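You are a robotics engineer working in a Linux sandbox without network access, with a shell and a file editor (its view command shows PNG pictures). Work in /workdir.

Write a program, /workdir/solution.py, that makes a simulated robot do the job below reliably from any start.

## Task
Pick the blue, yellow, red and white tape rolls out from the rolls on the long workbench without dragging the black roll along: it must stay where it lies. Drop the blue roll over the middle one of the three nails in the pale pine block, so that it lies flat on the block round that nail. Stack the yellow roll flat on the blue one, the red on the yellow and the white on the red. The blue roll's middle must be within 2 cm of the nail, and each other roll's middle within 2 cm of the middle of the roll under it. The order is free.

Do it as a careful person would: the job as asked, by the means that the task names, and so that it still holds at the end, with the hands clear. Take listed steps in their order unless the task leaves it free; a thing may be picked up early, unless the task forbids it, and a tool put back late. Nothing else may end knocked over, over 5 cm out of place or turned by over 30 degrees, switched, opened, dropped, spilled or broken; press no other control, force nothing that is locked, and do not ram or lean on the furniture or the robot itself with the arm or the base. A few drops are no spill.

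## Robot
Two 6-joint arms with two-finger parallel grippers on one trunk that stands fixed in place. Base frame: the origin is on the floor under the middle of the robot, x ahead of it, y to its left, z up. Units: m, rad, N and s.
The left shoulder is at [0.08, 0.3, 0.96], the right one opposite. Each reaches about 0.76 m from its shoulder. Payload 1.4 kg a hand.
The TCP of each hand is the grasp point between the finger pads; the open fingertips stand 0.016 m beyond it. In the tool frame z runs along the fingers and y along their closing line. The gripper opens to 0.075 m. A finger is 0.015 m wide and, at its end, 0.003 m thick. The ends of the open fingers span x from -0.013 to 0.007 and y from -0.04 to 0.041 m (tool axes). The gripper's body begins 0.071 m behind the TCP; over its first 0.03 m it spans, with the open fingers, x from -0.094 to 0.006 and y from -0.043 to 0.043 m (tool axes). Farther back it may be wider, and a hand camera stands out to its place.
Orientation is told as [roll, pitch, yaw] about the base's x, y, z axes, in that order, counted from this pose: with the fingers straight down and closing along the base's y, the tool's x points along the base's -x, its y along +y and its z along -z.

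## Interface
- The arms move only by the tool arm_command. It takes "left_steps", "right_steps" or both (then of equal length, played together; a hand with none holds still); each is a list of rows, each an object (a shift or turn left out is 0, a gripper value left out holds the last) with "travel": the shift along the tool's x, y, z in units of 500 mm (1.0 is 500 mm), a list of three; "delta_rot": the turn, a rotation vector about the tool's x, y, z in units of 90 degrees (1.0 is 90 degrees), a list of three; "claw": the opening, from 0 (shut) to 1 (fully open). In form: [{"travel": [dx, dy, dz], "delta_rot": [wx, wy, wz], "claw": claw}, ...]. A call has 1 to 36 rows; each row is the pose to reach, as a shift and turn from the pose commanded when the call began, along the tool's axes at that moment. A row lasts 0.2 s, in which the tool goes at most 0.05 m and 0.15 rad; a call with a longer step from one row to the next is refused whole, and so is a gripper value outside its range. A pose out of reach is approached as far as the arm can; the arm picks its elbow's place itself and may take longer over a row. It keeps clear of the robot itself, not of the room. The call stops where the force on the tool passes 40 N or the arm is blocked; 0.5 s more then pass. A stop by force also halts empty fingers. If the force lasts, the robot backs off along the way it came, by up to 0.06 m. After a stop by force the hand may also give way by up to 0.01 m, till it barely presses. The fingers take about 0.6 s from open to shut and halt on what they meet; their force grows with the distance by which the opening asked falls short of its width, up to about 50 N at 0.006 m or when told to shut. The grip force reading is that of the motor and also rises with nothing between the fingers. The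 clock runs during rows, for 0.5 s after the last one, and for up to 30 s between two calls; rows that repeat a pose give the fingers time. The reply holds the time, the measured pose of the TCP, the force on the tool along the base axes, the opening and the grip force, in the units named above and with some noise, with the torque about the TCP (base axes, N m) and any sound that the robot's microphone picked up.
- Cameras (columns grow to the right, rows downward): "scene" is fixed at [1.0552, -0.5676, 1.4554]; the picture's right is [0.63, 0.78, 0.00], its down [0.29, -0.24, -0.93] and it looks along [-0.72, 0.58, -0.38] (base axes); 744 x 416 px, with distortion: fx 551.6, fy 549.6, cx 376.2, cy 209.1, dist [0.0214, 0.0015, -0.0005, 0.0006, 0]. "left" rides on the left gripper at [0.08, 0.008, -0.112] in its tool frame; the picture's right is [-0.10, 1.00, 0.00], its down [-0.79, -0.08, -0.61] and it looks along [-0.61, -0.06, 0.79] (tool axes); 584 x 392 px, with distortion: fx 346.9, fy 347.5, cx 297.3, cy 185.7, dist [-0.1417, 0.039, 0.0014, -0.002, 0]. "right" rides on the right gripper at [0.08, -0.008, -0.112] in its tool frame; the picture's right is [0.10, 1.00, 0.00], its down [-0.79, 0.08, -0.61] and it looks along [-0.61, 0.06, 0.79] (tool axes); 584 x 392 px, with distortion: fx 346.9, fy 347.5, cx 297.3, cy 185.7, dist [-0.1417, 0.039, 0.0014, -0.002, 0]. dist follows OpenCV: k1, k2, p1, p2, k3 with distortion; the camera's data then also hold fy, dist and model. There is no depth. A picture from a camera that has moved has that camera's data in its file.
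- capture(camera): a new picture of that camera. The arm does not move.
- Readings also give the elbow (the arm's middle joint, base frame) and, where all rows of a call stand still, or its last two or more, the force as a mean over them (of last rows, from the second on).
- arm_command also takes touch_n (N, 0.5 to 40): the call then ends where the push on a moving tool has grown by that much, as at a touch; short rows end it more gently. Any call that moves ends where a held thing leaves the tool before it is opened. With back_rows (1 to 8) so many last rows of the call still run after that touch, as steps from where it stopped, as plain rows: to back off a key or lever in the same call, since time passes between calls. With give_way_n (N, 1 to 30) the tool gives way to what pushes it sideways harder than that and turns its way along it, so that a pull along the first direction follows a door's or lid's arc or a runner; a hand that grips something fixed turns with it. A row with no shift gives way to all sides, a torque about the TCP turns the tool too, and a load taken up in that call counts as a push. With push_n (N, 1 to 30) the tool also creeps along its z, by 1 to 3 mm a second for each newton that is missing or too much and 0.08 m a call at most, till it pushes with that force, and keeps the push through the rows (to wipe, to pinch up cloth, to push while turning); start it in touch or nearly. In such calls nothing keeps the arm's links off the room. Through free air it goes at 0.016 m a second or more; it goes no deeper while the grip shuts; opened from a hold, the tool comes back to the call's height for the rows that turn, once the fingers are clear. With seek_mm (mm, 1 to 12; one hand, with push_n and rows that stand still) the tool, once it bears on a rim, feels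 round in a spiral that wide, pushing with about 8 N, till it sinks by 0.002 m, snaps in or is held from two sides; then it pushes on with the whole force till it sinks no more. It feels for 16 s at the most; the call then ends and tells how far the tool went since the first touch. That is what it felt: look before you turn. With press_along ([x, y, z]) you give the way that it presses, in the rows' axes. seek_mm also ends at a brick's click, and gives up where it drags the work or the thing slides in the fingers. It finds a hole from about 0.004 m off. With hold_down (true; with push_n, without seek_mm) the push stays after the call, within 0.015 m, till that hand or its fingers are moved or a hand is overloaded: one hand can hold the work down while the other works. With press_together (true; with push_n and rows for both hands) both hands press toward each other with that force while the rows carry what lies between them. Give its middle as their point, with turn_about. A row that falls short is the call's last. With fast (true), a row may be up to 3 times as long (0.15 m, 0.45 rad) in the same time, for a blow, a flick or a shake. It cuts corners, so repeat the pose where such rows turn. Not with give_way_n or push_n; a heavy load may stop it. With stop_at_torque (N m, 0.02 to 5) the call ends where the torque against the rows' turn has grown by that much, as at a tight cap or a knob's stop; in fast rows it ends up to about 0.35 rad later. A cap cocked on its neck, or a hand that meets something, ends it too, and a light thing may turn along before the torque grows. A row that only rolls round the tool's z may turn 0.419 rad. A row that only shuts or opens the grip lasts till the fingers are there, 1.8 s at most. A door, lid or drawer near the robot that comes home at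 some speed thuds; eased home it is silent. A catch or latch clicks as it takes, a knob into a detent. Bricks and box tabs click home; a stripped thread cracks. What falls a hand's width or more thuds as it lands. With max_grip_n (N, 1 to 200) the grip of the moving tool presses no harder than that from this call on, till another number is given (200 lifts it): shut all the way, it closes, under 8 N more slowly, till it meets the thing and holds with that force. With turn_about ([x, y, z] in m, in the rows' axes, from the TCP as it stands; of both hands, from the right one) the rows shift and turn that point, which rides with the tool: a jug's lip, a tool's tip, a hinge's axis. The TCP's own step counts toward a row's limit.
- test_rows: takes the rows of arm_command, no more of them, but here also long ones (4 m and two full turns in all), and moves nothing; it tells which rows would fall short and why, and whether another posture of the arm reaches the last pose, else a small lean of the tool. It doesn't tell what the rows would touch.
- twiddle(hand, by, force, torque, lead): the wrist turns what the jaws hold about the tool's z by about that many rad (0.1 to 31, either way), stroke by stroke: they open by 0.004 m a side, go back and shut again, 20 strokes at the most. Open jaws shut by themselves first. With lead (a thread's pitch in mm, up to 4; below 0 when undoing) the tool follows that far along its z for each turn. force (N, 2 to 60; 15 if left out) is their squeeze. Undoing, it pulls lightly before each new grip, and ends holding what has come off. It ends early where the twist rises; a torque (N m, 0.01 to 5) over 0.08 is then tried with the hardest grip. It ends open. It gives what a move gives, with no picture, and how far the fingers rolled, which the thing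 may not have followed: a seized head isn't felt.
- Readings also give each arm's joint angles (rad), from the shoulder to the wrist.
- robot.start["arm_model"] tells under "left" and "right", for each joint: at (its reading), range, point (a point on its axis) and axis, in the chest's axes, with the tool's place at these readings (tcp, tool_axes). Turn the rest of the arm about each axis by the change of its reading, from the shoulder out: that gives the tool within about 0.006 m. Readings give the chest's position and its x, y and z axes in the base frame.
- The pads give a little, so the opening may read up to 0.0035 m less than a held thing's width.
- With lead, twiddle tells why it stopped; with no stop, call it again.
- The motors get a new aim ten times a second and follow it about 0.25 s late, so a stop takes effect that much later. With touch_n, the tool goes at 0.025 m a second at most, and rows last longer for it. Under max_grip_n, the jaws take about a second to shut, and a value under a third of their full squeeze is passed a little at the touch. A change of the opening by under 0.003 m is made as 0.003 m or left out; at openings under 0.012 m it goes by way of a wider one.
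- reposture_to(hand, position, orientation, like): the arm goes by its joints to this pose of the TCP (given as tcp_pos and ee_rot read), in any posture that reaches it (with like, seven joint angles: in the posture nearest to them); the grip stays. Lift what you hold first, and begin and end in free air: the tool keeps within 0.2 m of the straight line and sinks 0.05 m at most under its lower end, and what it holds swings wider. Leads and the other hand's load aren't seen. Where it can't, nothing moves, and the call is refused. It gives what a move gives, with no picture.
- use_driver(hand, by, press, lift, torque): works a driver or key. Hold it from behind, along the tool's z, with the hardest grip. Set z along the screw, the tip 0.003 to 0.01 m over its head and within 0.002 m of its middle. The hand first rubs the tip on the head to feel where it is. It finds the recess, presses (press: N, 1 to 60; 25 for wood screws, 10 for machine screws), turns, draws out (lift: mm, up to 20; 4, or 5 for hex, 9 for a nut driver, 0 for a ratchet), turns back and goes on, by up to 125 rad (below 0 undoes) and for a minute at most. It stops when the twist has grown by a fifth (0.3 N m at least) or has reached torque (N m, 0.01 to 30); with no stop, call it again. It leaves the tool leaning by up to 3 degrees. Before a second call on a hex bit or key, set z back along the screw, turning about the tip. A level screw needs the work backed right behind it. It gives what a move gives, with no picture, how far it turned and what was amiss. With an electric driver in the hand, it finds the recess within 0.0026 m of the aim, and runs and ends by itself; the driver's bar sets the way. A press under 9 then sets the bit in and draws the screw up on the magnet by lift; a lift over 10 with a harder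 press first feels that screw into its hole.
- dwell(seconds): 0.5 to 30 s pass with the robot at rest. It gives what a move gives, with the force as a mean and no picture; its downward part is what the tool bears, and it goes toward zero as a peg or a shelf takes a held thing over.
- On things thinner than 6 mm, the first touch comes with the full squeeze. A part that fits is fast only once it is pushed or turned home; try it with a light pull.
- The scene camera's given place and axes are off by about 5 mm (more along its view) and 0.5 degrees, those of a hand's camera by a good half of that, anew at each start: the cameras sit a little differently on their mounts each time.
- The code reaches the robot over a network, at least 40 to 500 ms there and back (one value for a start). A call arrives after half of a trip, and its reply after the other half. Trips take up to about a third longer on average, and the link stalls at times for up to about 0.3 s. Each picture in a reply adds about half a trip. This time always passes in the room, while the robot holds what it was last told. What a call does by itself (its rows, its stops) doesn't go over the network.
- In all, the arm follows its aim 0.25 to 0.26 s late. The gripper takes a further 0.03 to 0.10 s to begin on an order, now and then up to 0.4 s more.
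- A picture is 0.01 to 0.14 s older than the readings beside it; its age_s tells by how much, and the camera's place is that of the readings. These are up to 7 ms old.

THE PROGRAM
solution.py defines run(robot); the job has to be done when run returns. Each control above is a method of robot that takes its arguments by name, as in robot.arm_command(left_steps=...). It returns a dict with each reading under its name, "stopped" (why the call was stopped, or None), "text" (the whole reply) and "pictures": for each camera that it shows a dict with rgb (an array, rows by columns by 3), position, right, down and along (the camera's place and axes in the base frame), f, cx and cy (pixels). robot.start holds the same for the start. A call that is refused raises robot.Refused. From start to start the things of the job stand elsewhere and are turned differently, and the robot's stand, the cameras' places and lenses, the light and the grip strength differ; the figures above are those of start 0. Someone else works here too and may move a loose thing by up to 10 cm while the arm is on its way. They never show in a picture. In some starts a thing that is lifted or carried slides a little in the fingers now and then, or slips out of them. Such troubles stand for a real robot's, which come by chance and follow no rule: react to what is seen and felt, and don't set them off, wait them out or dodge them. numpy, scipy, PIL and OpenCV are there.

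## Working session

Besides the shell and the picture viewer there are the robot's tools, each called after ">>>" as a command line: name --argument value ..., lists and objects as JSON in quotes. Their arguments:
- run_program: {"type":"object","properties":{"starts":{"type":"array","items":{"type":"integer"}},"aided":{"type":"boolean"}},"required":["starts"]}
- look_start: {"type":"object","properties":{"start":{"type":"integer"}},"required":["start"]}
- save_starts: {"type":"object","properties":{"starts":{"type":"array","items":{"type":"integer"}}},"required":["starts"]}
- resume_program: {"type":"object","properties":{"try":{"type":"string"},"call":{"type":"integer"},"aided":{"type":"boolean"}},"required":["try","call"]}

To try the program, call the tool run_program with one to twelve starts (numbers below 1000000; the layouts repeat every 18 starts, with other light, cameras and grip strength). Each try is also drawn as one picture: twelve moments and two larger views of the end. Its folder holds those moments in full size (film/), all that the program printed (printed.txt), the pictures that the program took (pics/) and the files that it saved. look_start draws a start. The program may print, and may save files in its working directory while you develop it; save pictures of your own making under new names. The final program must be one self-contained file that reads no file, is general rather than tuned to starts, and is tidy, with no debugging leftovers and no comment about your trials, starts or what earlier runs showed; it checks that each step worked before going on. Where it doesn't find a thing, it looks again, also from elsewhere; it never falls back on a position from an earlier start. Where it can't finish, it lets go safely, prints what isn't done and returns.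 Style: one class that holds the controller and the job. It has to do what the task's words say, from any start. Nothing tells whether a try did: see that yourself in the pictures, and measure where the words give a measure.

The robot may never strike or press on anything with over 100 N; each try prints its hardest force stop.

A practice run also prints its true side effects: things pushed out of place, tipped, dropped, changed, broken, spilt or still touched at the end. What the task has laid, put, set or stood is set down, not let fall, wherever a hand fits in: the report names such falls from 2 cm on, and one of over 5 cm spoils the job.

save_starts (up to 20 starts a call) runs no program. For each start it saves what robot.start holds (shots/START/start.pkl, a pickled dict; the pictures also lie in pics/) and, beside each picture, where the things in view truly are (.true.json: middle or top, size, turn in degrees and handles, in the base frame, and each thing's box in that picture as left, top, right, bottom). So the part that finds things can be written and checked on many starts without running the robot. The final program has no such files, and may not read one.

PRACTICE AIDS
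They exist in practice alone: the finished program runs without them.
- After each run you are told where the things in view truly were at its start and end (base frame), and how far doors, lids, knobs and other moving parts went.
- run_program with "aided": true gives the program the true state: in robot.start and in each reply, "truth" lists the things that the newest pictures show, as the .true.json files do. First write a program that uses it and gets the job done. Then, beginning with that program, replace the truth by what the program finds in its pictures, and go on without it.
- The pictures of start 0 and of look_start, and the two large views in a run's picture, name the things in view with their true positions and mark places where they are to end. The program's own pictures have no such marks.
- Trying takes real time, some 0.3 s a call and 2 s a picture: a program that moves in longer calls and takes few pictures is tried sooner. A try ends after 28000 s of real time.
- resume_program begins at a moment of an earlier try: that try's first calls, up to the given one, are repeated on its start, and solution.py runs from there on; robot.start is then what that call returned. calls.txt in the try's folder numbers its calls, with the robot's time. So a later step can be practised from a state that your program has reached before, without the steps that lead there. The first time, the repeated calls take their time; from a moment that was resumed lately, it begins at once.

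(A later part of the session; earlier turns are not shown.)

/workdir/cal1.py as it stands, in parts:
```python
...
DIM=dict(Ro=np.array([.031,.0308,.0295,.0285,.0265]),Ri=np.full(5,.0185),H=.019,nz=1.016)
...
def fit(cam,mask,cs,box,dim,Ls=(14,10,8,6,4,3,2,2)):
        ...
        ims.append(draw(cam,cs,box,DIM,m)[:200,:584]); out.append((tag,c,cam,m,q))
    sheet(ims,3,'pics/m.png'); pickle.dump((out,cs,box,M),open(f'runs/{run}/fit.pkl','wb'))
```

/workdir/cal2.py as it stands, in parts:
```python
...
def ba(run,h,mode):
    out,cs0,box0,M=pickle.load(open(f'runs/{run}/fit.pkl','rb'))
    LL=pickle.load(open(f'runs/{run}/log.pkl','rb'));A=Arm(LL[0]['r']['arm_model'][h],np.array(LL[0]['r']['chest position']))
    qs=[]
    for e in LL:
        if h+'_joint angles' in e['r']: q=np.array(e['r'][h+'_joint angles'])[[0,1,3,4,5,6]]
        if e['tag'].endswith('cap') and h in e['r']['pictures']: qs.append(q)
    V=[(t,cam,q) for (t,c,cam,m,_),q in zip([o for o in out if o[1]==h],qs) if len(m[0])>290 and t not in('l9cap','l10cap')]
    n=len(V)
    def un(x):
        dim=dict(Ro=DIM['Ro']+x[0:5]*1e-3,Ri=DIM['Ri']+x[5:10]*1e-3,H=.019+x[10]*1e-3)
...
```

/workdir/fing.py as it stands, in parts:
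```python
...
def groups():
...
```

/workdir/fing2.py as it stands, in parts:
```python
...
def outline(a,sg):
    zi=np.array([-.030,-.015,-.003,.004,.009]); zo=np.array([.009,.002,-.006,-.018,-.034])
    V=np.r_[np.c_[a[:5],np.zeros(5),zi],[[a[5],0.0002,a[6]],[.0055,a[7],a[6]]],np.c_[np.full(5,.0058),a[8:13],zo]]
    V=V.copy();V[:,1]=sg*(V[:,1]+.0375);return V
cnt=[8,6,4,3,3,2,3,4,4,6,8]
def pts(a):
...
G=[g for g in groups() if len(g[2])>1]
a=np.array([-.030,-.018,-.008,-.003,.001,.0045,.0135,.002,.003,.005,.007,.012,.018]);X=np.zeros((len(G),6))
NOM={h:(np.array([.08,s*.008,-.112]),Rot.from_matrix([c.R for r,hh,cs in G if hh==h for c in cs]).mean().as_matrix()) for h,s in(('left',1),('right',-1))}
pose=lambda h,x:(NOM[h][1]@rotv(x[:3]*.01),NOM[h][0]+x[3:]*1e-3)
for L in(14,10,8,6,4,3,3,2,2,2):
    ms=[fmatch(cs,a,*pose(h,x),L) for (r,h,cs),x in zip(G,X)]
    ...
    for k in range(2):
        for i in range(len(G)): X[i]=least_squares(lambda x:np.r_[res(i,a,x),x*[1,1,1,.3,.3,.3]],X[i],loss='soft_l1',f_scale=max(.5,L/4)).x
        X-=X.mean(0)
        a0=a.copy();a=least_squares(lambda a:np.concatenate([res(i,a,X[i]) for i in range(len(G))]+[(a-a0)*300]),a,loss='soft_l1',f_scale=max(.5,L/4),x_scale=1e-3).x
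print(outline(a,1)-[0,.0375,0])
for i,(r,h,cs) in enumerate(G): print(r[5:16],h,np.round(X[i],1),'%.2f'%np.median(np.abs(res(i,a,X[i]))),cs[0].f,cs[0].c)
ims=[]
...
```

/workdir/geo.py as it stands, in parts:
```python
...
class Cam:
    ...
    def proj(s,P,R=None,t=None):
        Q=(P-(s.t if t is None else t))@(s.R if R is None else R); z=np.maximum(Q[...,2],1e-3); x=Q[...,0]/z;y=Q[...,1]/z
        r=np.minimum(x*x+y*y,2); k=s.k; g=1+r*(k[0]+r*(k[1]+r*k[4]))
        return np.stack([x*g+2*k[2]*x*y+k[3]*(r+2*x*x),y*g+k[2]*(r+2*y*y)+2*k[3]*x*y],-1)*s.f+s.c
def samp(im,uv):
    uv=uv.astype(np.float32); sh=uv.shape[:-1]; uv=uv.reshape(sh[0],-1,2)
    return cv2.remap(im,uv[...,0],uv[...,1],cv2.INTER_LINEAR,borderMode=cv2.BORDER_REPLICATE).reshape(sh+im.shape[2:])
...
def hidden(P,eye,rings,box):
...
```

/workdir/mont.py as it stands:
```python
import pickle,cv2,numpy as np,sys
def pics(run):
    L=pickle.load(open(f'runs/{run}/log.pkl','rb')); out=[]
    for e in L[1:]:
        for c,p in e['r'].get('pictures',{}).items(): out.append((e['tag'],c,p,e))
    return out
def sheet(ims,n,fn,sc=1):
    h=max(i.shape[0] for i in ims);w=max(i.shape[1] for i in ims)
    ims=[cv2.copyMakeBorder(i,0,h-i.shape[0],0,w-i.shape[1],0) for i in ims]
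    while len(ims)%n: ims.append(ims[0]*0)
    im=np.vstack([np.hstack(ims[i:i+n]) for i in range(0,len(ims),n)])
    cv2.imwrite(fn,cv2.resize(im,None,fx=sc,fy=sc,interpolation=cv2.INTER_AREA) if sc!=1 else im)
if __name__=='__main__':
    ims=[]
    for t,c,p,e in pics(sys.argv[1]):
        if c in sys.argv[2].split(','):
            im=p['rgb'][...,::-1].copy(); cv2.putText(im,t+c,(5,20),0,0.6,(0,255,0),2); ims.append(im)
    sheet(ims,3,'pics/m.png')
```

View /workdir/pics/f.png

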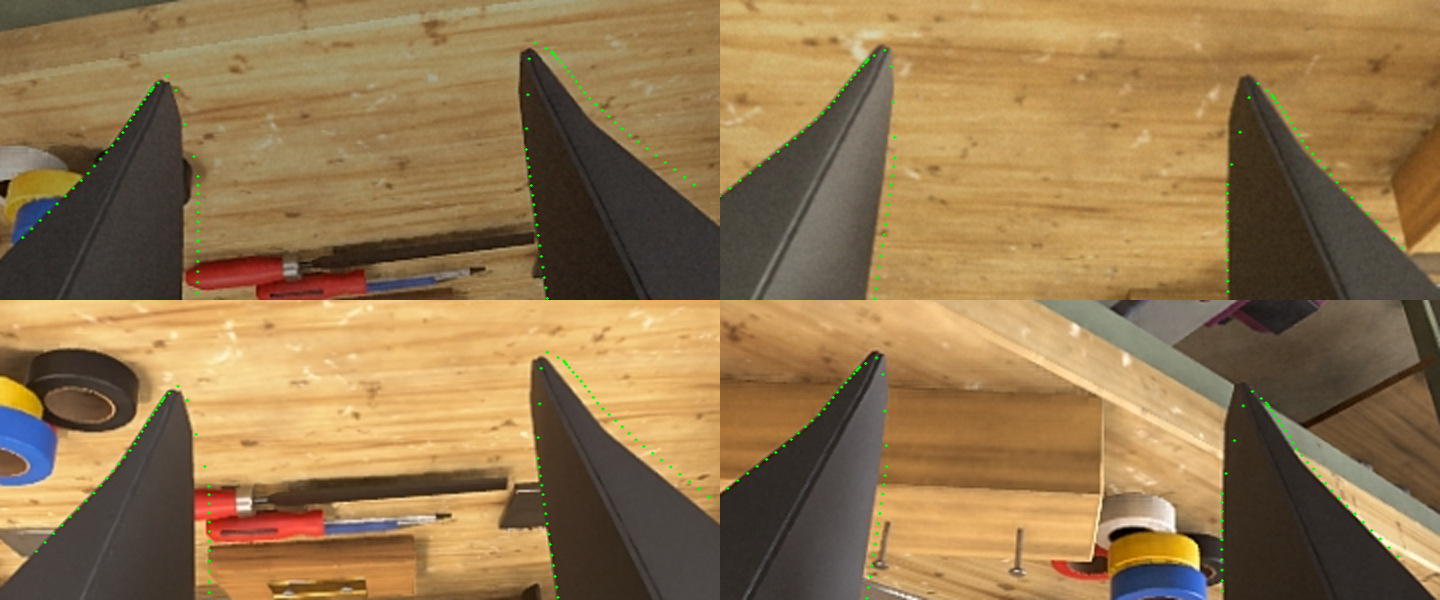

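```bash
cd /workdir && cat > fing3.py <<'E'
from fing import *
G=[g for g in groups() if len(g[2])>1]
NOM={h:(np.array([.08,s*.008,-.112]),Rot.from_matrix([c.R for r,hh,cs in G if hh==h for c in cs]).mean().as_matrix()) for h,s in(('left',1),('right',-1))}
print(NOM)
def rays(cam,uv,R):
    K=np.array([[cam.f[0],0,cam.c[0]],[0,cam.f[1],cam.c[1]],[0,0,1]]);x=cv2.undistortPoints(uv.reshape(-1,1,2).astype(float),K,cam.k)[:,0]
    return np.c_[x,np.ones(len(x))]@R.T
import collections
acc=collections.defaultdict(list)
for r,h,cs in G:
    lab=np.median([c.lab for c in cs],0);v=lab[...,0]+lab[...,2]
    t,R=NOM[h]
    for sg in(-1,1):
        u0=cs[0].proj(np.array([0,sg*.041,-.008]),R,t).astype(int);inside=np.median(v[u0[1]-2:u0[1]+3,u0[0]-2:u0[0]+3]);out=np.median(v[u0[1]-70:u0[1]-55,u0[0]-30:u0[0]+30])
        big=cv2.resize(v,None,fx=4,fy=4,interpolation=cv2.INTER_CUBIC);m=(big<(inside+out)/2).astype(np.uint8)
        m=cv2.morphologyEx(m,cv2.MORPH_OPEN,np.ones((5,5),np.uint8));n,l=cv2.connectedComponents(m);m=l==l[u0[1]*4,u0[0]*4]
        m[:,:u0[0]*4-240]=0;m[:,u0[0]*4+240:]=0
        top=np.where(m.any(1))[0][0];tipu=np.where(m[top+4])[0].mean()
        prof=[]
        for d in(1,3,6,10,15,20,27,35,45):
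            xs=np.where(m[top+4*d])[0];prof.append([xs.min()-.5,xs.max()+.5,top+4*d])
        prof=(np.array(prof)+.5)/4-.5
        acc[h,sg].append(np.r_[[[(tipu+.5)/4-.5]*2+[top/4-.5]],prof])
for (h,sg),A in acc.items():
    A=np.array(A);tip=A[:,0,1:];rel=A-A[:,:1];M=np.median(rel,0)+np.median(A[:,0],0)
    print(h,sg,'tip',np.median(tip,0),np.round(tip.T,1).tolist());t,R=NOM[h];cam=G[0][2][0]
    i,o=(1,0) if sg<0 else (0,1)
    d=rays(cam,M[:,[o,2]],R);Po=t+d*((.0058-t[0])/d[:,0])[:,None]
    d=rays(cam,M[:,[i,2]],R);Pi=t+d*((sg*.0375-t[1])/d[:,1])[:,None]
    print(np.round(np.c_[Po[:,1]*sg-.0375,Po[:,2],Pi[:,0],Pi[:,2]].T*1e3,1))
pickle.dump(dict(acc),open('facc.pkl','wb'))
E
python3 fing3.py
```

```text
{'left': (array([ 0.08 ,  0.008, -0.112]), array([[-0.0977, -0.787 , -0.6092],
       [ 0.9952, -0.0779, -0.059 ],
       [-0.001 , -0.612 ,  0.7908]])), 'right': (array([ 0.08 , -0.008, -0.112]), array([[ 0.0972, -0.786 , -0.6106],
       [ 0.9953,  0.0764,  0.0601],
       [-0.0006, -0.6135,  0.7897]]))}
left -1 tip [201.125 148.75 ] [[200.8, 205.8, 197.6, 206.2, 200.1, 196.8, 199.5, 202.2, 201.5, 204.5], [149.8, 143.2, 146.5, 154.5, 152.2, 152.0, 147.2, 149.8, 146.8, 147.8]]
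[[  3.7   5.    5.3   5.8   6.3   6.9   7.5   8.3   9.3  11.2]
 [ 16.   15.3  13.7  11.4   8.4   4.8   1.3  -3.4  -8.4 -14.3]
 [ 11.4   8.9   7.4   6.    4.    1.4  -1.3  -3.4  -5.9  -9.2]
 [  6.3   9.5  10.2  10.2  10.2  10.2  10.2   8.    5.5   2.7]]
left 1 tip [386.375 133.   ] [[384.1, 385.5, 382.8, 390.0, 388.2, 383.8, 387.6, 384.8, 388.9, 387.2], [133.8, 129.5, 130.5, 138.0, 137.0, 135.8, 132.0, 134.2, 131.2, 132.2]]
[[  1.2   2.2   2.6   3.    3.6   4.4   6.7   6.3   7.2   9.5]
 [ 15.9  14.8  13.   10.5   7.2   3.3  -0.7  -5.5 -10.9 -17.2]
 [  8.7   5.4   3.    1.4  -0.9  -3.4  -6.1  -9.1 -11.3 -15.1]
 [ 10.9  15.8  18.3  18.5  18.9  18.8  18.9  17.6  14.5  12.1]]
right -1 tip [202.0625 131.875 ] [[206.1, 200.9, 201.4, 200.5, 197.2, 206.0, 211.5, 203.2, 198.2, 202.8], [139.0, 131.0, 131.2, 128.8, 135.0, 132.5, 128.8, 136.2, 137.2, 128.2]]
[[  3.5   4.6   4.9   5.5   6.    6.7   7.3   8.3  12.4  19. ]
 [ 15.9  14.8  13.1  10.5   7.2   3.3  -0.4  -5.4 -11.1 -18. ]
 [ 13.7  10.5   8.5   6.6   4.6   2.6   0.2  -2.2  -4.7  -9.5]
 [  2.4   7.1   9.1   9.9  10.1   9.4   9.4   7.7   5.5   5. ]]
right 1 tip [385.125 147.625] [[383.5, 383.2, 385.5, 388.4, 380.9, 384.8, 393.2, 387.8, 381.2, 386.4], [154.5, 147.8, 147.5, 145.0, 150.2, 146.8, 143.5, 152.2, 153.5, 143.5]]
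[[  0.2   1.4   1.8   2.2   2.7   3.4   4.    5.1   5.9   7.7]
 [ 15.7  15.   13.4  11.1   8.1   4.5   1.   -3.6  -8.7 -14.5]
 [  6.1   3.3   1.8   0.2  -2.   -4.9  -7.8 -10.2 -12.4 -15.6]
 [ 15.2  18.7  19.4  19.4  19.5  19.7  19.8  17.5  14.3  10.9]]
```

```bash
cd /workdir && python3 - <<'E'
s=open('fing2.py').read()
s=s.replace("zi=np.array([-.030,-.015,-.003,.004,.009]); zo=np.array([.009,.002,-.006,-.018,-.034])","zi=np.array([-.012,-.003,.006,.0135,.0158]); zo=np.array([.0135,.002,-.006,-.016,-.028])")
s=s.replace("V=np.r_[np.c_[a[:5],np.zeros(5),zi],[[a[5],0.0002,a[6]],[.0055,a[7],a[6]]],np.c_[np.full(5,.0058),a[8:13],zo]]","V=np.r_[np.c_[a[:5],np.full(5,a[5]),zi],[[.0058,a[5],.016],[.0058,a[7],.016]],np.c_[np.full(5,.0058),a[8:13],zo]]")
s=s.replace("a=np.array([-.030,-.018,-.008,-.003,.001,.0045,.0135,.002,.003,.005,.007,.012,.018])","a=np.array([-.028,-.021,-.015,-.010,-.007,.0009,0,.003,.0036,.0057,.0074,.011,.017])")
s=s.replace("cnt=[8,6,4,3,3,2,3,4,4,6,8]","cnt=[4,4,4,2,5,3,1,5,4,5,5]")
s=s.replace("X=np.zeros((len(G),6))","X=np.zeros((len(G),6));X[:,4]=1.4").replace("X-=X.mean(0)","X[:,[3,5]]-=X[:,[3,5]].mean(0)")
s=s.replace("(14,10,8,6,4,3,3,2,2,2)","(9,7,5,4,3,3,2,2,2,2)").replace(",cs[0].f,cs[0].c)",")").replace("x*[1,1,1,.3,.3,.3]","x*[2,2,2,.3,.3,.3]")
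open('fing2.py','w').write(s)
E
python3 fing2.py
```

```text
[[-0.0269  0.0004 -0.012 ]
 [-0.0214  0.0004 -0.003 ]
 [-0.0146  0.0004  0.006 ]
 [-0.0076  0.0004  0.0135]
 [-0.0053  0.0004  0.0158]
 [ 0.0058  0.0004  0.016 ]
 [ 0.0058  0.003   0.016 ]
 [ 0.0058  0.0035  0.0135]
 [ 0.0058  0.0056  0.002 ]
 [ 0.0058  0.0068 -0.006 ]
 [ 0.0058  0.0096 -0.016 ]
 [ 0.0058  0.0149 -0.028 ]]
005_start20 left [0.1 0.  0.  0.2 1.9 0.1] 0.16
005_start20 right [ 0.7  0.1 -0.2  4.3  0.5 -3.7] 0.23
005_start19 left [ 0.   0.1 -0.5  0.2  0.4 -4.1] 0.19
005_start19 right [ 0.   0.1  0.2  0.8  1.9 -1. ] 0.08
005_start35 left [ 0.1  0.  -0.1 -1.7  2.7  0.5] 0.20
005_start35 right [ 0.2  0.2 -0.  -0.6  1.4  0. ] 0.22
005_start18 left [ 0.1  0.   0.5  1.8 -0.5  1.4] 0.16
005_start18 right [ 0.2  0.2  0.3 -3.   1.   2.1] 0.22
004_start4/ left [ 0.1  0.  -0.4 -0.5  1.1  3.9] 0.02
004_start4/ right [ 0.8  0.   0.   0.8  3.4 -0.5] 0.21
005_start26 left [ 0.2 -0.1  0.1 -1.   2.9  3.3] 0.24
005_start26 right [ 0.4  0.   0.2  1.6  0.4 -3.9] 0.22
004_start0/ left [ 0.2 -0.1 -0.4 -2.6  1.3  2.5] 0.19
004_start0/ right [-0.1  0.   0.7 -0.6 -2.5 -2.4] 0.16
005_start31 left [ 0.1  0.2  0.1  0.9  1.2 -0.6] 0.23
005_start31 right [0.3 0.1 0.  0.9 0.4 1.5] 0.13
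005_start34 left [ 0.   0.  -0.3 -2.2  0.5  2.3] 0.16
005_start34 right [ 0.3  0.3 -0.   2.1  2.5  0.8] 0.23
005_start23 left [ 0.1 -0.1 -0.2 -0.   0.6 -0.8] 0.20
005_start23 right [ 0.2  0.   0.2 -1.5  1.  -1.2] 0.16
```

View /workdir/pics/f.png

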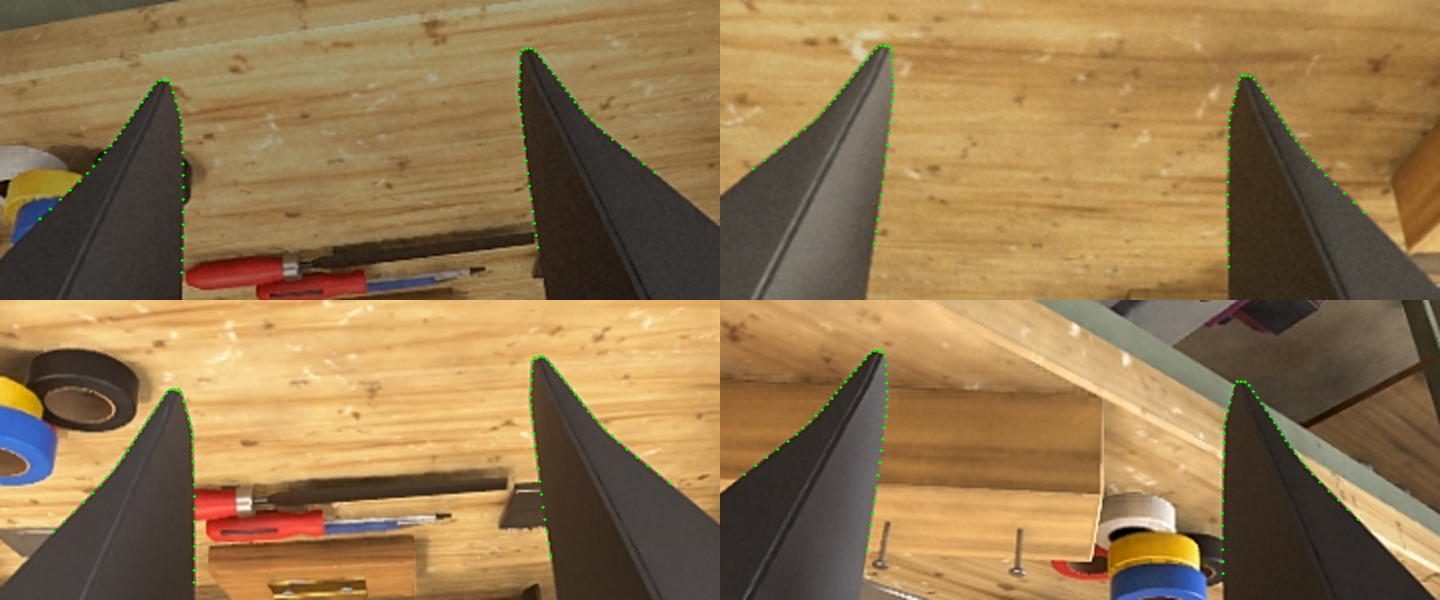

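```bash
cd /workdir && sed -i "s/DIM=dict(.*/DIM=dict(Ro=np.array([.0329,.0323,.0314,.0302,.0282]),Ri=np.array([.0201,.019,.0184,.0183,.0164]),H=.0185)/" cal1.py && python3 cal1.py 005_start18 005_start19 005_start20 005_start23 005_start26 005_start31 005_start34 005_start35 > cal1.out; grep -E "^(heap|both|s)cap" cal1.out | awk '{printf "%s | ", $0; if (NR%1==0) print ""}' | cut -c1-120 | sed 's/rot base \[[^]]*\]//' | grep -v "^bothcap right" | head -40
cat > col.py <<'E'
from cal1 import *
can=np.full((600,1400,3),255,np.uint8);cols=[(255,0,0),(0,0,0),(0,200,200),(0,0,255),(200,100,200),(0,140,0)]
for s in(18,19,20,23,26,31,34,35):
    out,cs,box,M=pickle.load(open(f'runs/005_start{s}/fit.pkl','rb'))
    for t,c,cam,m,q in out:
        if t not in('heapcap','scap'): continue
        rings=[(cc,DIM['Ro'][i],DIM['Ri'][i],DIM['H']) for i,cc in enumerate(cs)];row=[]
        for i in range(6):
            a=np.random.rand(150)*2*np.pi;d=np.c_[np.cos(a),np.sin(a),0*a]
            if i<5:
                P=np.r_[cs[i]+d*DIM['Ro'][i]+np.outer(np.random.uniform(-.006,.006,150),[0,0,1]),cs[i]+d[:60]*(DIM['Ro'][i]-.005)+[0,0,.0093]]
            else: P=np.r_[cs[0][:2],.93]+d*np.random.uniform(.09,.12,150)[:,None]*[.6,1,1]
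            P=P[~hidden(P,cam.t,rings,box)]
            if len(P)<3: continue
            uv=cam.proj(P);uv=uv[(uv>0).all(1)&(uv<cam.rgb.shape[1::-1]).all(1)]
            if len(uv)<3: continue
            v=samp(cv2.GaussianBlur(cam.rgb.astype(np.float32),(0,0),1),uv[:,None])[:,0]
            row.append(np.median(v,0).astype(int).tolist());v+=12
            for x,y in zip(np.log(v[:,0]/v[:,1]),np.log(v[:,2]/v[:,1])): cv2.circle(can,(int(250+x*250+(700 if c=='scene' else 0)),int(200-y*180)),1,cols[i],-1)
        if c!='right': print(s,c,row)
for o in(0,700):
    for x in np.arange(-.5,1.6,.5): cv2.line(can,(int(250+x*250+o),0),(int(250+x*250+o),600),(200,200,200));cv2.putText(can,str(x),(int(250+x*250+o),595),0,.4,(0,0,0))
for y in np.arange(-2,1.1,.5): cv2.line(can,(0,int(200-y*180)),(1400,int(200-y*180)),(200,200,200));cv2.putText(can,str(y),(0,int(200-y*180)),0,.4,(0,0,0))
cv2.imwrite('pics/m.png',can)
E
python3 col.py
```

```text
scap scene 654 0.92  cam [-0.5 -0.   0.9] dt [10.5 -2.1 13. ] | 
bothcap left 381 0.86  cam [-2.9  2.  -0.7] dt [-10.6  -7.6  -0.7] | 
heapcap left 583 0.79  cam [-3.3  1.9 -0.3] dt [-10.1  -5.5  -4.2] | 
heapcap right 413 0.87  cam [-1.1  0.4 -1.6] dt [-0.9  4.4 -0.1] | 
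scap scene 679 0.93  cam [-0.3  0.2  0.4] dt [ 2.4  9.4 10.8] | 
bothcap left 604 0.87  cam [ 0.4  1.5 -2.2] dt [-8.1 -0.4 -0.5] | 
heapcap left 501 0.87  cam [ 0.6  1.5 -2.3] dt [-6.4 -2.9  1.2] | 
heapcap right 447 0.93  cam [ 0.1 -1.   1.4] dt [-7.8  1.1 -4.5] | 
scap scene 617 0.96  cam [-0.7 -0.4  0.2] dt [-3.1  9.4  2.9] | 
bothcap left 476 0.76  cam [ 0.  -1.4  2.8] dt [ 1.1  4.8 -1.6] | 
heapcap left 492 0.80  cam [-0.1 -1.5  2.8] dt [-0.   3.6 -2. ] | 
heapcap right 493 0.89  cam [ 2.3 -0.9  0.6] dt [-7.3 -5.1 -5.6] | 
scap scene 551 0.94  cam [ 0.1 -0.8 -0.3] dt [ 2.1 -2.6 11.2] | 
bothcap left 510 0.78  cam [-0.6  0.2  0.4] dt [-2.8  1.4 -3.2] | 
heapcap left 573 0.76  cam [-0.5  0.2  0.2] dt [-3.2  0.6 -2. ] | 
heapcap right 454 0.88  cam [ 0.4  1.8 -2. ] dt [ 1.8 -4.6 -0.2] | 
scap scene 596 0.86  cam [-0.6  0.3  0.1] dt [-6.1 -8.6 10.6] | 
bothcap left 595 0.94  cam [ 0.2  1.9 -0. ] dt [-1.  -1.4 -5.3] | 
heapcap left 506 0.87  cam [ 0.4  1.6 -0.1] dt [ 0.2 -2.1 -4.1] | 
heapcap right 499 0.92  cam [ 4.4 -0.1 -0. ] dt [  1.1 -14.8  -5.3] | 
scap scene 609 0.95  cam [ 0.1 -0.6  0.4] dt [2.  5.2 1.3] | 
bothcap left 457 0.95  cam [-0.3 -1.5  2.3] dt [ 0.9  9.  -2. ] | 
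heapcap left 535 0.87  cam [-0.1 -1.5  2.3] dt [ 0.3  8.2 -1.7] | 
heapcap right 423 0.92  cam [-1.8  1.4 -0.9] dt [-1.4 -1.8 -4.6] | 
scap scene 609 0.83  cam [-0.1 -0.2  0.2] dt [-7.2  9.1  1.7] | 
bothcap left 485 0.72  cam [0.4 0.1 3.4] dt [ 0.9  2.9 -6.2] | 
heapcap left 552 0.78  cam [1.  0.2 3. ] dt [ 1.9 -0.4 -2.6] | 
heapcap right 462 0.87  cam [-0.1  0.7 -2.2] dt [-3.8  1.8 -1.8] | 
scap scene 680 0.96  cam [-0.2 -0.5  0.3] dt [ 7.8 -6.9  5.8] | 
bothcap left 491 0.84  cam [-1.8  4.3  0.1] dt [-10.9  -7.8   0.5] | 
heapcap left 499 0.85  cam [-1.8  4.2 -0.1] dt [-7.9 -9.3 -0.7] | 
heapcap right 402 0.94  cam [-2.1 -0.1  0.7] dt [-7.1  3.9 -2.9] | 
18 scene [[133, 141, 152], [144, 130, 123], [182, 132, 13], [145, 39, 23], [193, 167, 136], [210, 168, 115]]
18 left [[60, 102, 180], [47, 38, 31], [221, 179, 50], [220, 204, 181], [194, 154, 97]]
19 scene [[169, 178, 184], [169, 158, 132], [182, 134, 42], [139, 57, 35], [197, 172, 127], [231, 212, 167]]
19 left [[80, 130, 217], [71, 60, 49], [251, 214, 100], [254, 249, 213], [234, 190, 118]]
20 scene [[146, 154, 162], [189, 177, 159], [217, 162, 47], [178, 99, 64], [243, 224, 194], [244, 209, 149]]
20 left [[44, 77, 140], [39, 31, 24], [166, 136, 45], [165, 158, 143], [161, 131, 87]]
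23 scene [[155, 147, 152], [170, 155, 134], [169, 126, 39], [122, 34, 21], [99, 42, 26], [209, 170, 125]]
23 left [[62, 112, 208], [56, 50, 42], [232, 196, 68], [233, 228, 207], [217, 185, 123]]
26 scene [[82, 105, 151], [136, 90, 48], [176, 144, 41], [174, 65, 45], [185, 164, 137], [55, 46, 38]]
26 left [[83, 124, 213], [70, 55, 45], [252, 222, 109], [253, 244, 223], [235, 187, 120]]
31 scene [[152, 145, 153], [140, 117, 90], [183, 135, 47], [145, 51, 36], [217, 193, 152], [242, 205, 158]]
31 left [[54, 101, 203], [47, 44, 41], [213, 179, 55], [211, 212, 204], [185, 163, 115]]
34 scene [[96, 125, 178], [69, 52, 37], [177, 143, 37], [157, 75, 49], [220, 207, 159], [226, 191, 122]]
34 left [[70, 119, 197], [57, 46, 32], [235, 194, 70], [238, 228, 199], [231, 197, 126]]
35 scene [[152, 147, 150], [188, 169, 148], [183, 139, 30], [154, 48, 30], [221, 196, 160], [249, 213, 150]]
35 left [[69, 123, 223], [61, 53, 45], [253, 231, 84], [253, 253, 233], [227, 184, 121]]
```

View /workdir/pics/m.png

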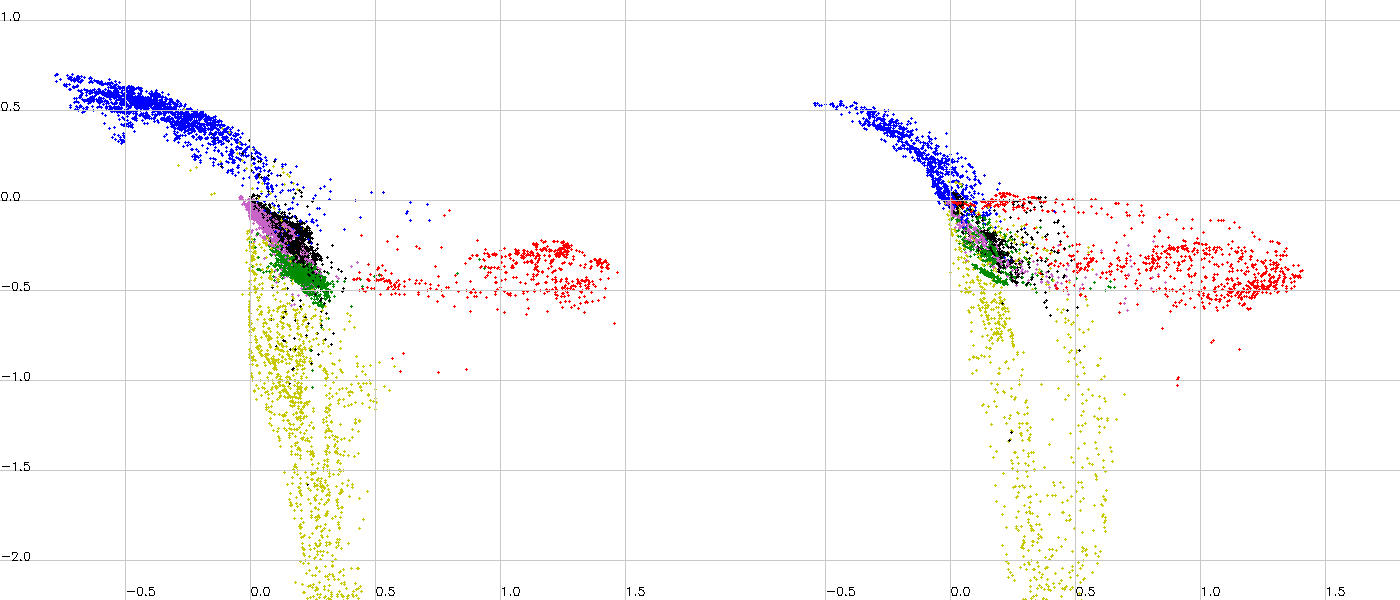

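```bash
mkdir -p /workdir/src && cd /workdir && cat > src/a_head.py <<'E'
"""Stack the blue, yellow, red and white tape rolls round the middle nail of the pine block.

Sight: every picture is matched against models of the rolls, the block and its nails.  One
Kalman filter holds their places together with the pose error of each camera, so a hand is
steered by where it truly is rather than by where its motors read it.

Motion: the work lies near the end of the arms' reach, so a hand must lean, and it has to keep
that lean from pick to place for the roll to stay flat.  A planner picks the hand, the lean and
the headings that keep clear of everything; where none serves both ends, the roll is set down
on a free spot of the bench and gripped anew.
"""
from types import SimpleNamespace

import cv2
import numpy as np
from scipy.spatial.transform import Rotation

# The things of the job (m).
ORDER = ("blue", "yellow", "red", "white")
RADIUS = {"blue": 0.0329, "yellow": 0.0314, "red": 0.0302, "white": 0.0282, "black": 0.0324}
BORE = {"blue": 0.0199, "yellow": 0.0186, "red": 0.0182, "white": 0.0166, "black": 0.0192}
ROLL_H = 0.019
BEVEL = 0.001
BLOCK = np.array([0.22, 0.08, 0.06])
NAIL_PITCH = 0.07
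NAIL_H = 0.025
BENCH_Z = 0.93
BENCH_THICK = 0.04

HANDS = ("left", "right")
UP = np.array([0.0, 0.0, 1.0])
TOOL_DOWN = np.diag([-1.0, 1.0, -1.0])
FULL_OPEN = 0.075

# Outline of a finger as its camera sees it: tool x, distance outside the pad, tool z.
FINGER_OUTLINE = np.array([
    [-26.9, 0.4, -12], [-21.4, 0.4, -3], [-14.6, 0.4, 6], [-7.6, 0.4, 13.5], [-5.3, 0.4, 15.8],
    [5.8, 0.4, 16], [5.8, 3.0, 16], [5.8, 3.5, 13.5], [5.8, 5.6, 2], [5.8, 6.8, -6],
    [5.8, 9.6, -16], [5.8, 14.9, -28]]) / 1000
FINGER_ROOT = np.array([[6.4, 23, -50], [6.4, 25, -66], [-55, 25, -66], [-55, 0.4, -58]]) / 1000

# Filter state.  Camera: turn (own axes), shift.  Block: middle, yaw.  Roll: middle, tilt.
SLOT = {"left": slice(0, 6), "right": slice(6, 12), "scene": slice(12, 18), "block": slice(18, 22)}
SLOT.update({name: slice(22 + 5 * i, 27 + 5 * i) for i, name in enumerate(RADIUS)})
STATE_SIZE = 47


# ---------------------------------------------------------------------------------- geometry

def turn(vector):
    return Rotation.from_rotvec(vector).as_matrix()


def turn_vector(matrix):
    return Rotation.from_matrix(matrix).as_rotvec()


def unit(v):
    return v / np.maximum(np.linalg.norm(v, axis=-1, keepdims=True), 1e-12)


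def ramp(value, zero, one):
    return np.clip((value - zero) / (one - zero), 0, 1)


def grid(*axes):
    return np.stack(np.meshgrid(*axes, indexing="ij"), -1).reshape(-1, len(axes))


def span(half, step):
    return np.arange(-int(half / step + 0.5), int(half / step + 0.5) + 1) * step


def along(points, pitch):
    """Evenly spaced samples of a polyline, with the direction at each."""
    samples, directions = [], []
    for a, b in zip(points[:-1], points[1:]):
        count = max(1, round(np.linalg.norm(b - a) / pitch))
        samples.append(a + np.outer((np.arange(count) + 0.5) / count, b - a))
        directions.append(np.tile(unit(b - a), (count, 1)))
    return np.vstack(samples), np.vstack(directions)


def roll_axis(roll):
    return turn([roll[3], roll[4], 0]) @ UP


def nail_feet(block):
    way = np.array([np.cos(block[3]), np.sin(block[3]), 0])
    return block[:3] + UP * BLOCK[2] / 2 + np.outer([-1, 0, 1], way) * NAIL_PITCH


def slab_crossing(start, step, half):
    step = np.where(np.abs(step) < 1e-9, 1e-9, step)
    a, b = (-half - start) / step, (half - start) / step
    return np.minimum(a, b), np.maximum(a, b)


def behind(points, eye, name, thing):
    """Which of the points the named thing hides from the eye."""
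    if name == "block":
        axes = turn(UP * thing[3])
        near, far = slab_crossing((points - thing[:3]) @ axes, (eye - points) @ axes, BLOCK / 2 - 0.001)
        near, far = near.max(-1), far.min(-1)
    else:
        axes = turn([thing[3], thing[4], 0])
        start, step = (points - thing[:3]) @ axes, (eye - points) @ axes
        near, far = slab_crossing(start[..., 2], step[..., 2], ROLL_H / 2 - 0.001)
        a = (step[..., :2] ** 2).sum(-1) + 1e-12
        b = (start[..., :2] * step[..., :2]).sum(-1)
        root = np.sqrt(np.maximum(b * b - a * ((start[..., :2] ** 2).sum(-1) - (RADIUS[name] + 0.001) ** 2), 0))
        near, far = np.maximum(near, (-b - root) / a), np.minimum(far, (-b + root) / a)
    return np.maximum(near, 0) < np.minimum(far, 1)

E
cat > src/b_vision.py <<'E'

# ---------------------------------------------------------------------------------- pictures

def make_view(picture):
    u, _, vt = np.linalg.svd(np.c_[picture["right"], picture["down"], picture["along"]])
    rgb = cv2.GaussianBlur(np.asarray(picture["rgb"], np.float32), (0, 0), 0.7)
    lab = cv2.cvtColor(rgb / 255, cv2.COLOR_RGB2Lab)
    place = np.array(picture["position"], float)
    return SimpleNamespace(
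        rgb=rgb, lab=lab, pale=0.5 * lab[..., 0] + lab[..., 2], size=np.array(rgb.shape[1::-1]),
        f=np.array([picture["f"], picture.get("fy", picture["f"])]), c=np.array([picture["cx"], picture["cy"]]),
        k=np.array(picture.get("dist", np.zeros(5))), read_axes=u @ vt, read_eye=place, axes=u @ vt, eye=place,
        hand=np.zeros(rgb.shape[:2], np.uint8), colours=None)


def project(view, points):
    q = (points - view.eye) @ view.axes
    depth = np.maximum(q[..., 2], 1e-3)
    x, y, k = q[..., 0] / depth, q[..., 1] / depth, view.k
    r = np.minimum(x * x + y * y, 3)
    gain = 1 + r * (k[0] + r * (k[1] + r * k[4]))
    return np.stack([x * gain + 2 * k[2] * x * y + k[3] * (r + 2 * x * x),
                     y * gain + 2 * k[3] * x * y + k[2] * (r + 2 * y * y)], -1) * view.f + view.c


def sample(image, pixels):
    """Interpolated values of an image; zero outside it."""
    flat = np.clip(pixels, -9, 9999).reshape(-1, 2).astype(np.float32)
    rows = np.pad(flat, ((0, 512 - len(flat) % 512), (0, 0))).reshape(-1, 512, 2)
    values = cv2.remap(image, rows, None, cv2.INTER_LINEAR)
    return values.reshape(-1, *image.shape[2:])[:len(flat)].reshape(pixels.shape[:-1] + image.shape[2:])


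def in_sight(view, pixels, border=2):
    return ((pixels > border) & (pixels < view.size - 1 - border)).all(-1) & (sample(view.hand, pixels) == 0)


def image_normals(view, points, directions):
    pixels = project(view, points)
    tangents = unit(project(view, points + 1e-4 * directions) - pixels)
    return pixels, tangents[..., ::-1] * [1, -1]


def profiles(image, pixels, normals, offsets):
    """Image values across an edge at each of its samples, averaged a little along it."""
    line = pixels[:, None] + normals[:, None] * offsets[None, :, None]
    side = normals[:, None, ::-1] * [1, -1]
    return (sample(image, line - side) + sample(image, line) + sample(image, line + side)) / 3


def colour_maps(view):
    """How much each pixel looks like each roll and like wood, judged against the bench's own colour."""
    log = np.log(view.rgb + 12)
    red, blue, light = log[..., 0] - log[..., 1], log[..., 2] - log[..., 1], log[..., 1]
    woody = (red > 0.04) & (red < 0.4) & (blue < -0.2) & (blue > -0.75) & (view.hand == 0)
    pixels = project(view, grid(np.arange(0.5, 0.85, 0.01), np.arange(-0.4, 0.5, 0.01), [BENCH_Z]))
    pixels = pixels[in_sight(view, pixels)].astype(int)
    pixels = pixels[woody[pixels[:, 1], pixels[:, 0]]]
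    where = (pixels[:, 1], pixels[:, 0]) if len(pixels) > 150 else woody
    wood_red, wood_blue, wood_light = (np.median(m[where]) if woody.any() else 0 for m in (red, blue, light))
    cool, wood_cool = blue - red, min(wood_blue - wood_red, -0.35)
    maps = {"blue": ramp(cool, 0.08, 0.35) * ramp(blue, 0.05, 0.18),
            "red": ramp(red - wood_red, 0.25, 0.5) * ramp(blue + red, -0.1, 0.2),
            "yellow": ramp(wood_blue - blue - 1.5 * np.maximum(red - wood_red, 0), 0.08, 0.26)}
    plain = 1 - np.maximum.reduce(list(maps.values()))
    maps["white"] = plain * ramp(cool / wood_cool, 0.75, 0.5) * ramp(light - wood_light, -0.45, -0.15)
    maps["black"] = plain * ramp(light - wood_light, -0.5, -0.8) * ramp(cool / wood_cool, 1.2, 0.9)
    maps["wood"] = plain * ramp(cool / wood_cool, 0.45, 0.65) * ramp(red / max(wood_red, 0.08), 0.2, 0.5)
    return {name: (m * (view.hand == 0)).astype(np.float32) for name, m in maps.items()}


# ---------------------------------------------------------------------------------- searching

def roll_scores(view, name, middles, axis, things):
    """How well a roll of this colour would explain the picture at each of the middles."""
    own = view.colours[name]
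    cover = np.maximum.reduce([view.colours[other] for other in RADIUS if other != name] + [view.hand > 0])
    inside = np.where(own > 0.5, 2 * own - 1, (2 * own - 1) * (1 - cover)).astype(np.float32)
    outer, bore, half, gap = RADIUS[name], BORE[name], ROLL_H / 2, 0.003

    to_eye = view.eye - middles
    height = to_eye @ axis
    front = unit(to_eye - np.outer(height, axis))
    frame = np.stack([front, np.cross(axis, front), np.outer(np.where(height < 0, -1, 1), axis)], 1)

    def circle(radius, degrees, levels):
        a = np.radians(degrees)
        return np.vstack([np.c_[radius * np.cos(a), radius * np.sin(a), np.full(len(a), z)] for z in levels])

    def placed(local):
        return middles[:, None] + local @ frame

    arc, whole = np.arange(-70, 71, 20), np.arange(0, 360, 22.5)
    surface = placed(np.r_[circle(outer, np.arange(-75, 76, 15), [-0.6 * half, 0, 0.6 * half]),
                           circle((outer + bore) / 2, whole, [half])])
    far_rim = np.where((np.abs(height) > half + gap)[:, None, None],
                       placed(circle(outer + gap, arc + 180, [half + gap])), placed(circle(outer, arc, [half + gap])))
    around = np.concatenate([far_rim, placed(circle(outer + gap, arc, [-half - gap])),
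                             placed(circle(outer + 1.3 * gap, [-88, -80, 80, 88], [-0.5 * half, 0.5 * half]))], 1)
    hole = placed(circle(0.5 * bore, whole[::2], [half]))
    votes = sample(inside, project(view, surface))
    if "block" in things:
        votes[behind(surface, view.eye, "block", things["block"])] = 0
    steep = ramp((np.abs(height) - half) / np.linalg.norm(to_eye, axis=1), 0.12, 0.3)
    return (votes.mean(1) - 1.5 * sample(own, project(view, around)).mean(1)
            - 0.5 * steep * sample(own, project(view, hole)).mean(1))


def search_roll(view, name, middles, axis, things):
    """The best of the middles for this roll, refined, and its score."""
    pixels = project(view, middles)
    half = view.f[0] * RADIUS[name] / np.linalg.norm(middles - view.eye, axis=1) * 0.8
    table = cv2.integral(view.colours[name])
    (u0, v0), (u1, v1) = (np.clip(pixels + s * half[:, None] * [1, 0.6], 0, view.size).astype(int).T for s in (-1, 1))
    filled = (table[v1, u1] - table[v0, u1] - table[v1, u0] + table[v0, u0]) / (2.4 * half ** 2)
    middles = middles[filled > 0.1]
    if not len(middles):
        return None, 0.0
    middles = middles[::1 + len(middles) // 25000]
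    best = middles[roll_scores(view, name, middles, axis, things).argmax()]
    for step in (0.003, 0.001):
        middles = best + grid(*[span(2 * step, step)] * 3)
        scores = roll_scores(view, name, middles, axis, things)
        best = middles[scores > scores.max() - 0.015].mean(0)
    return best, scores.max()


def nail_scores(view, feet):
    """How much the picture shows a thin dull pin standing on each of the feet."""
    points = feet[..., None, :] + np.outer(np.linspace(0.2, 0.85, 5), UP) * NAIL_H
    pixels, normals = image_normals(view, points, UP)
    width = 1.6 + view.f[0] * 0.002 / np.linalg.norm(points - view.eye, axis=-1)
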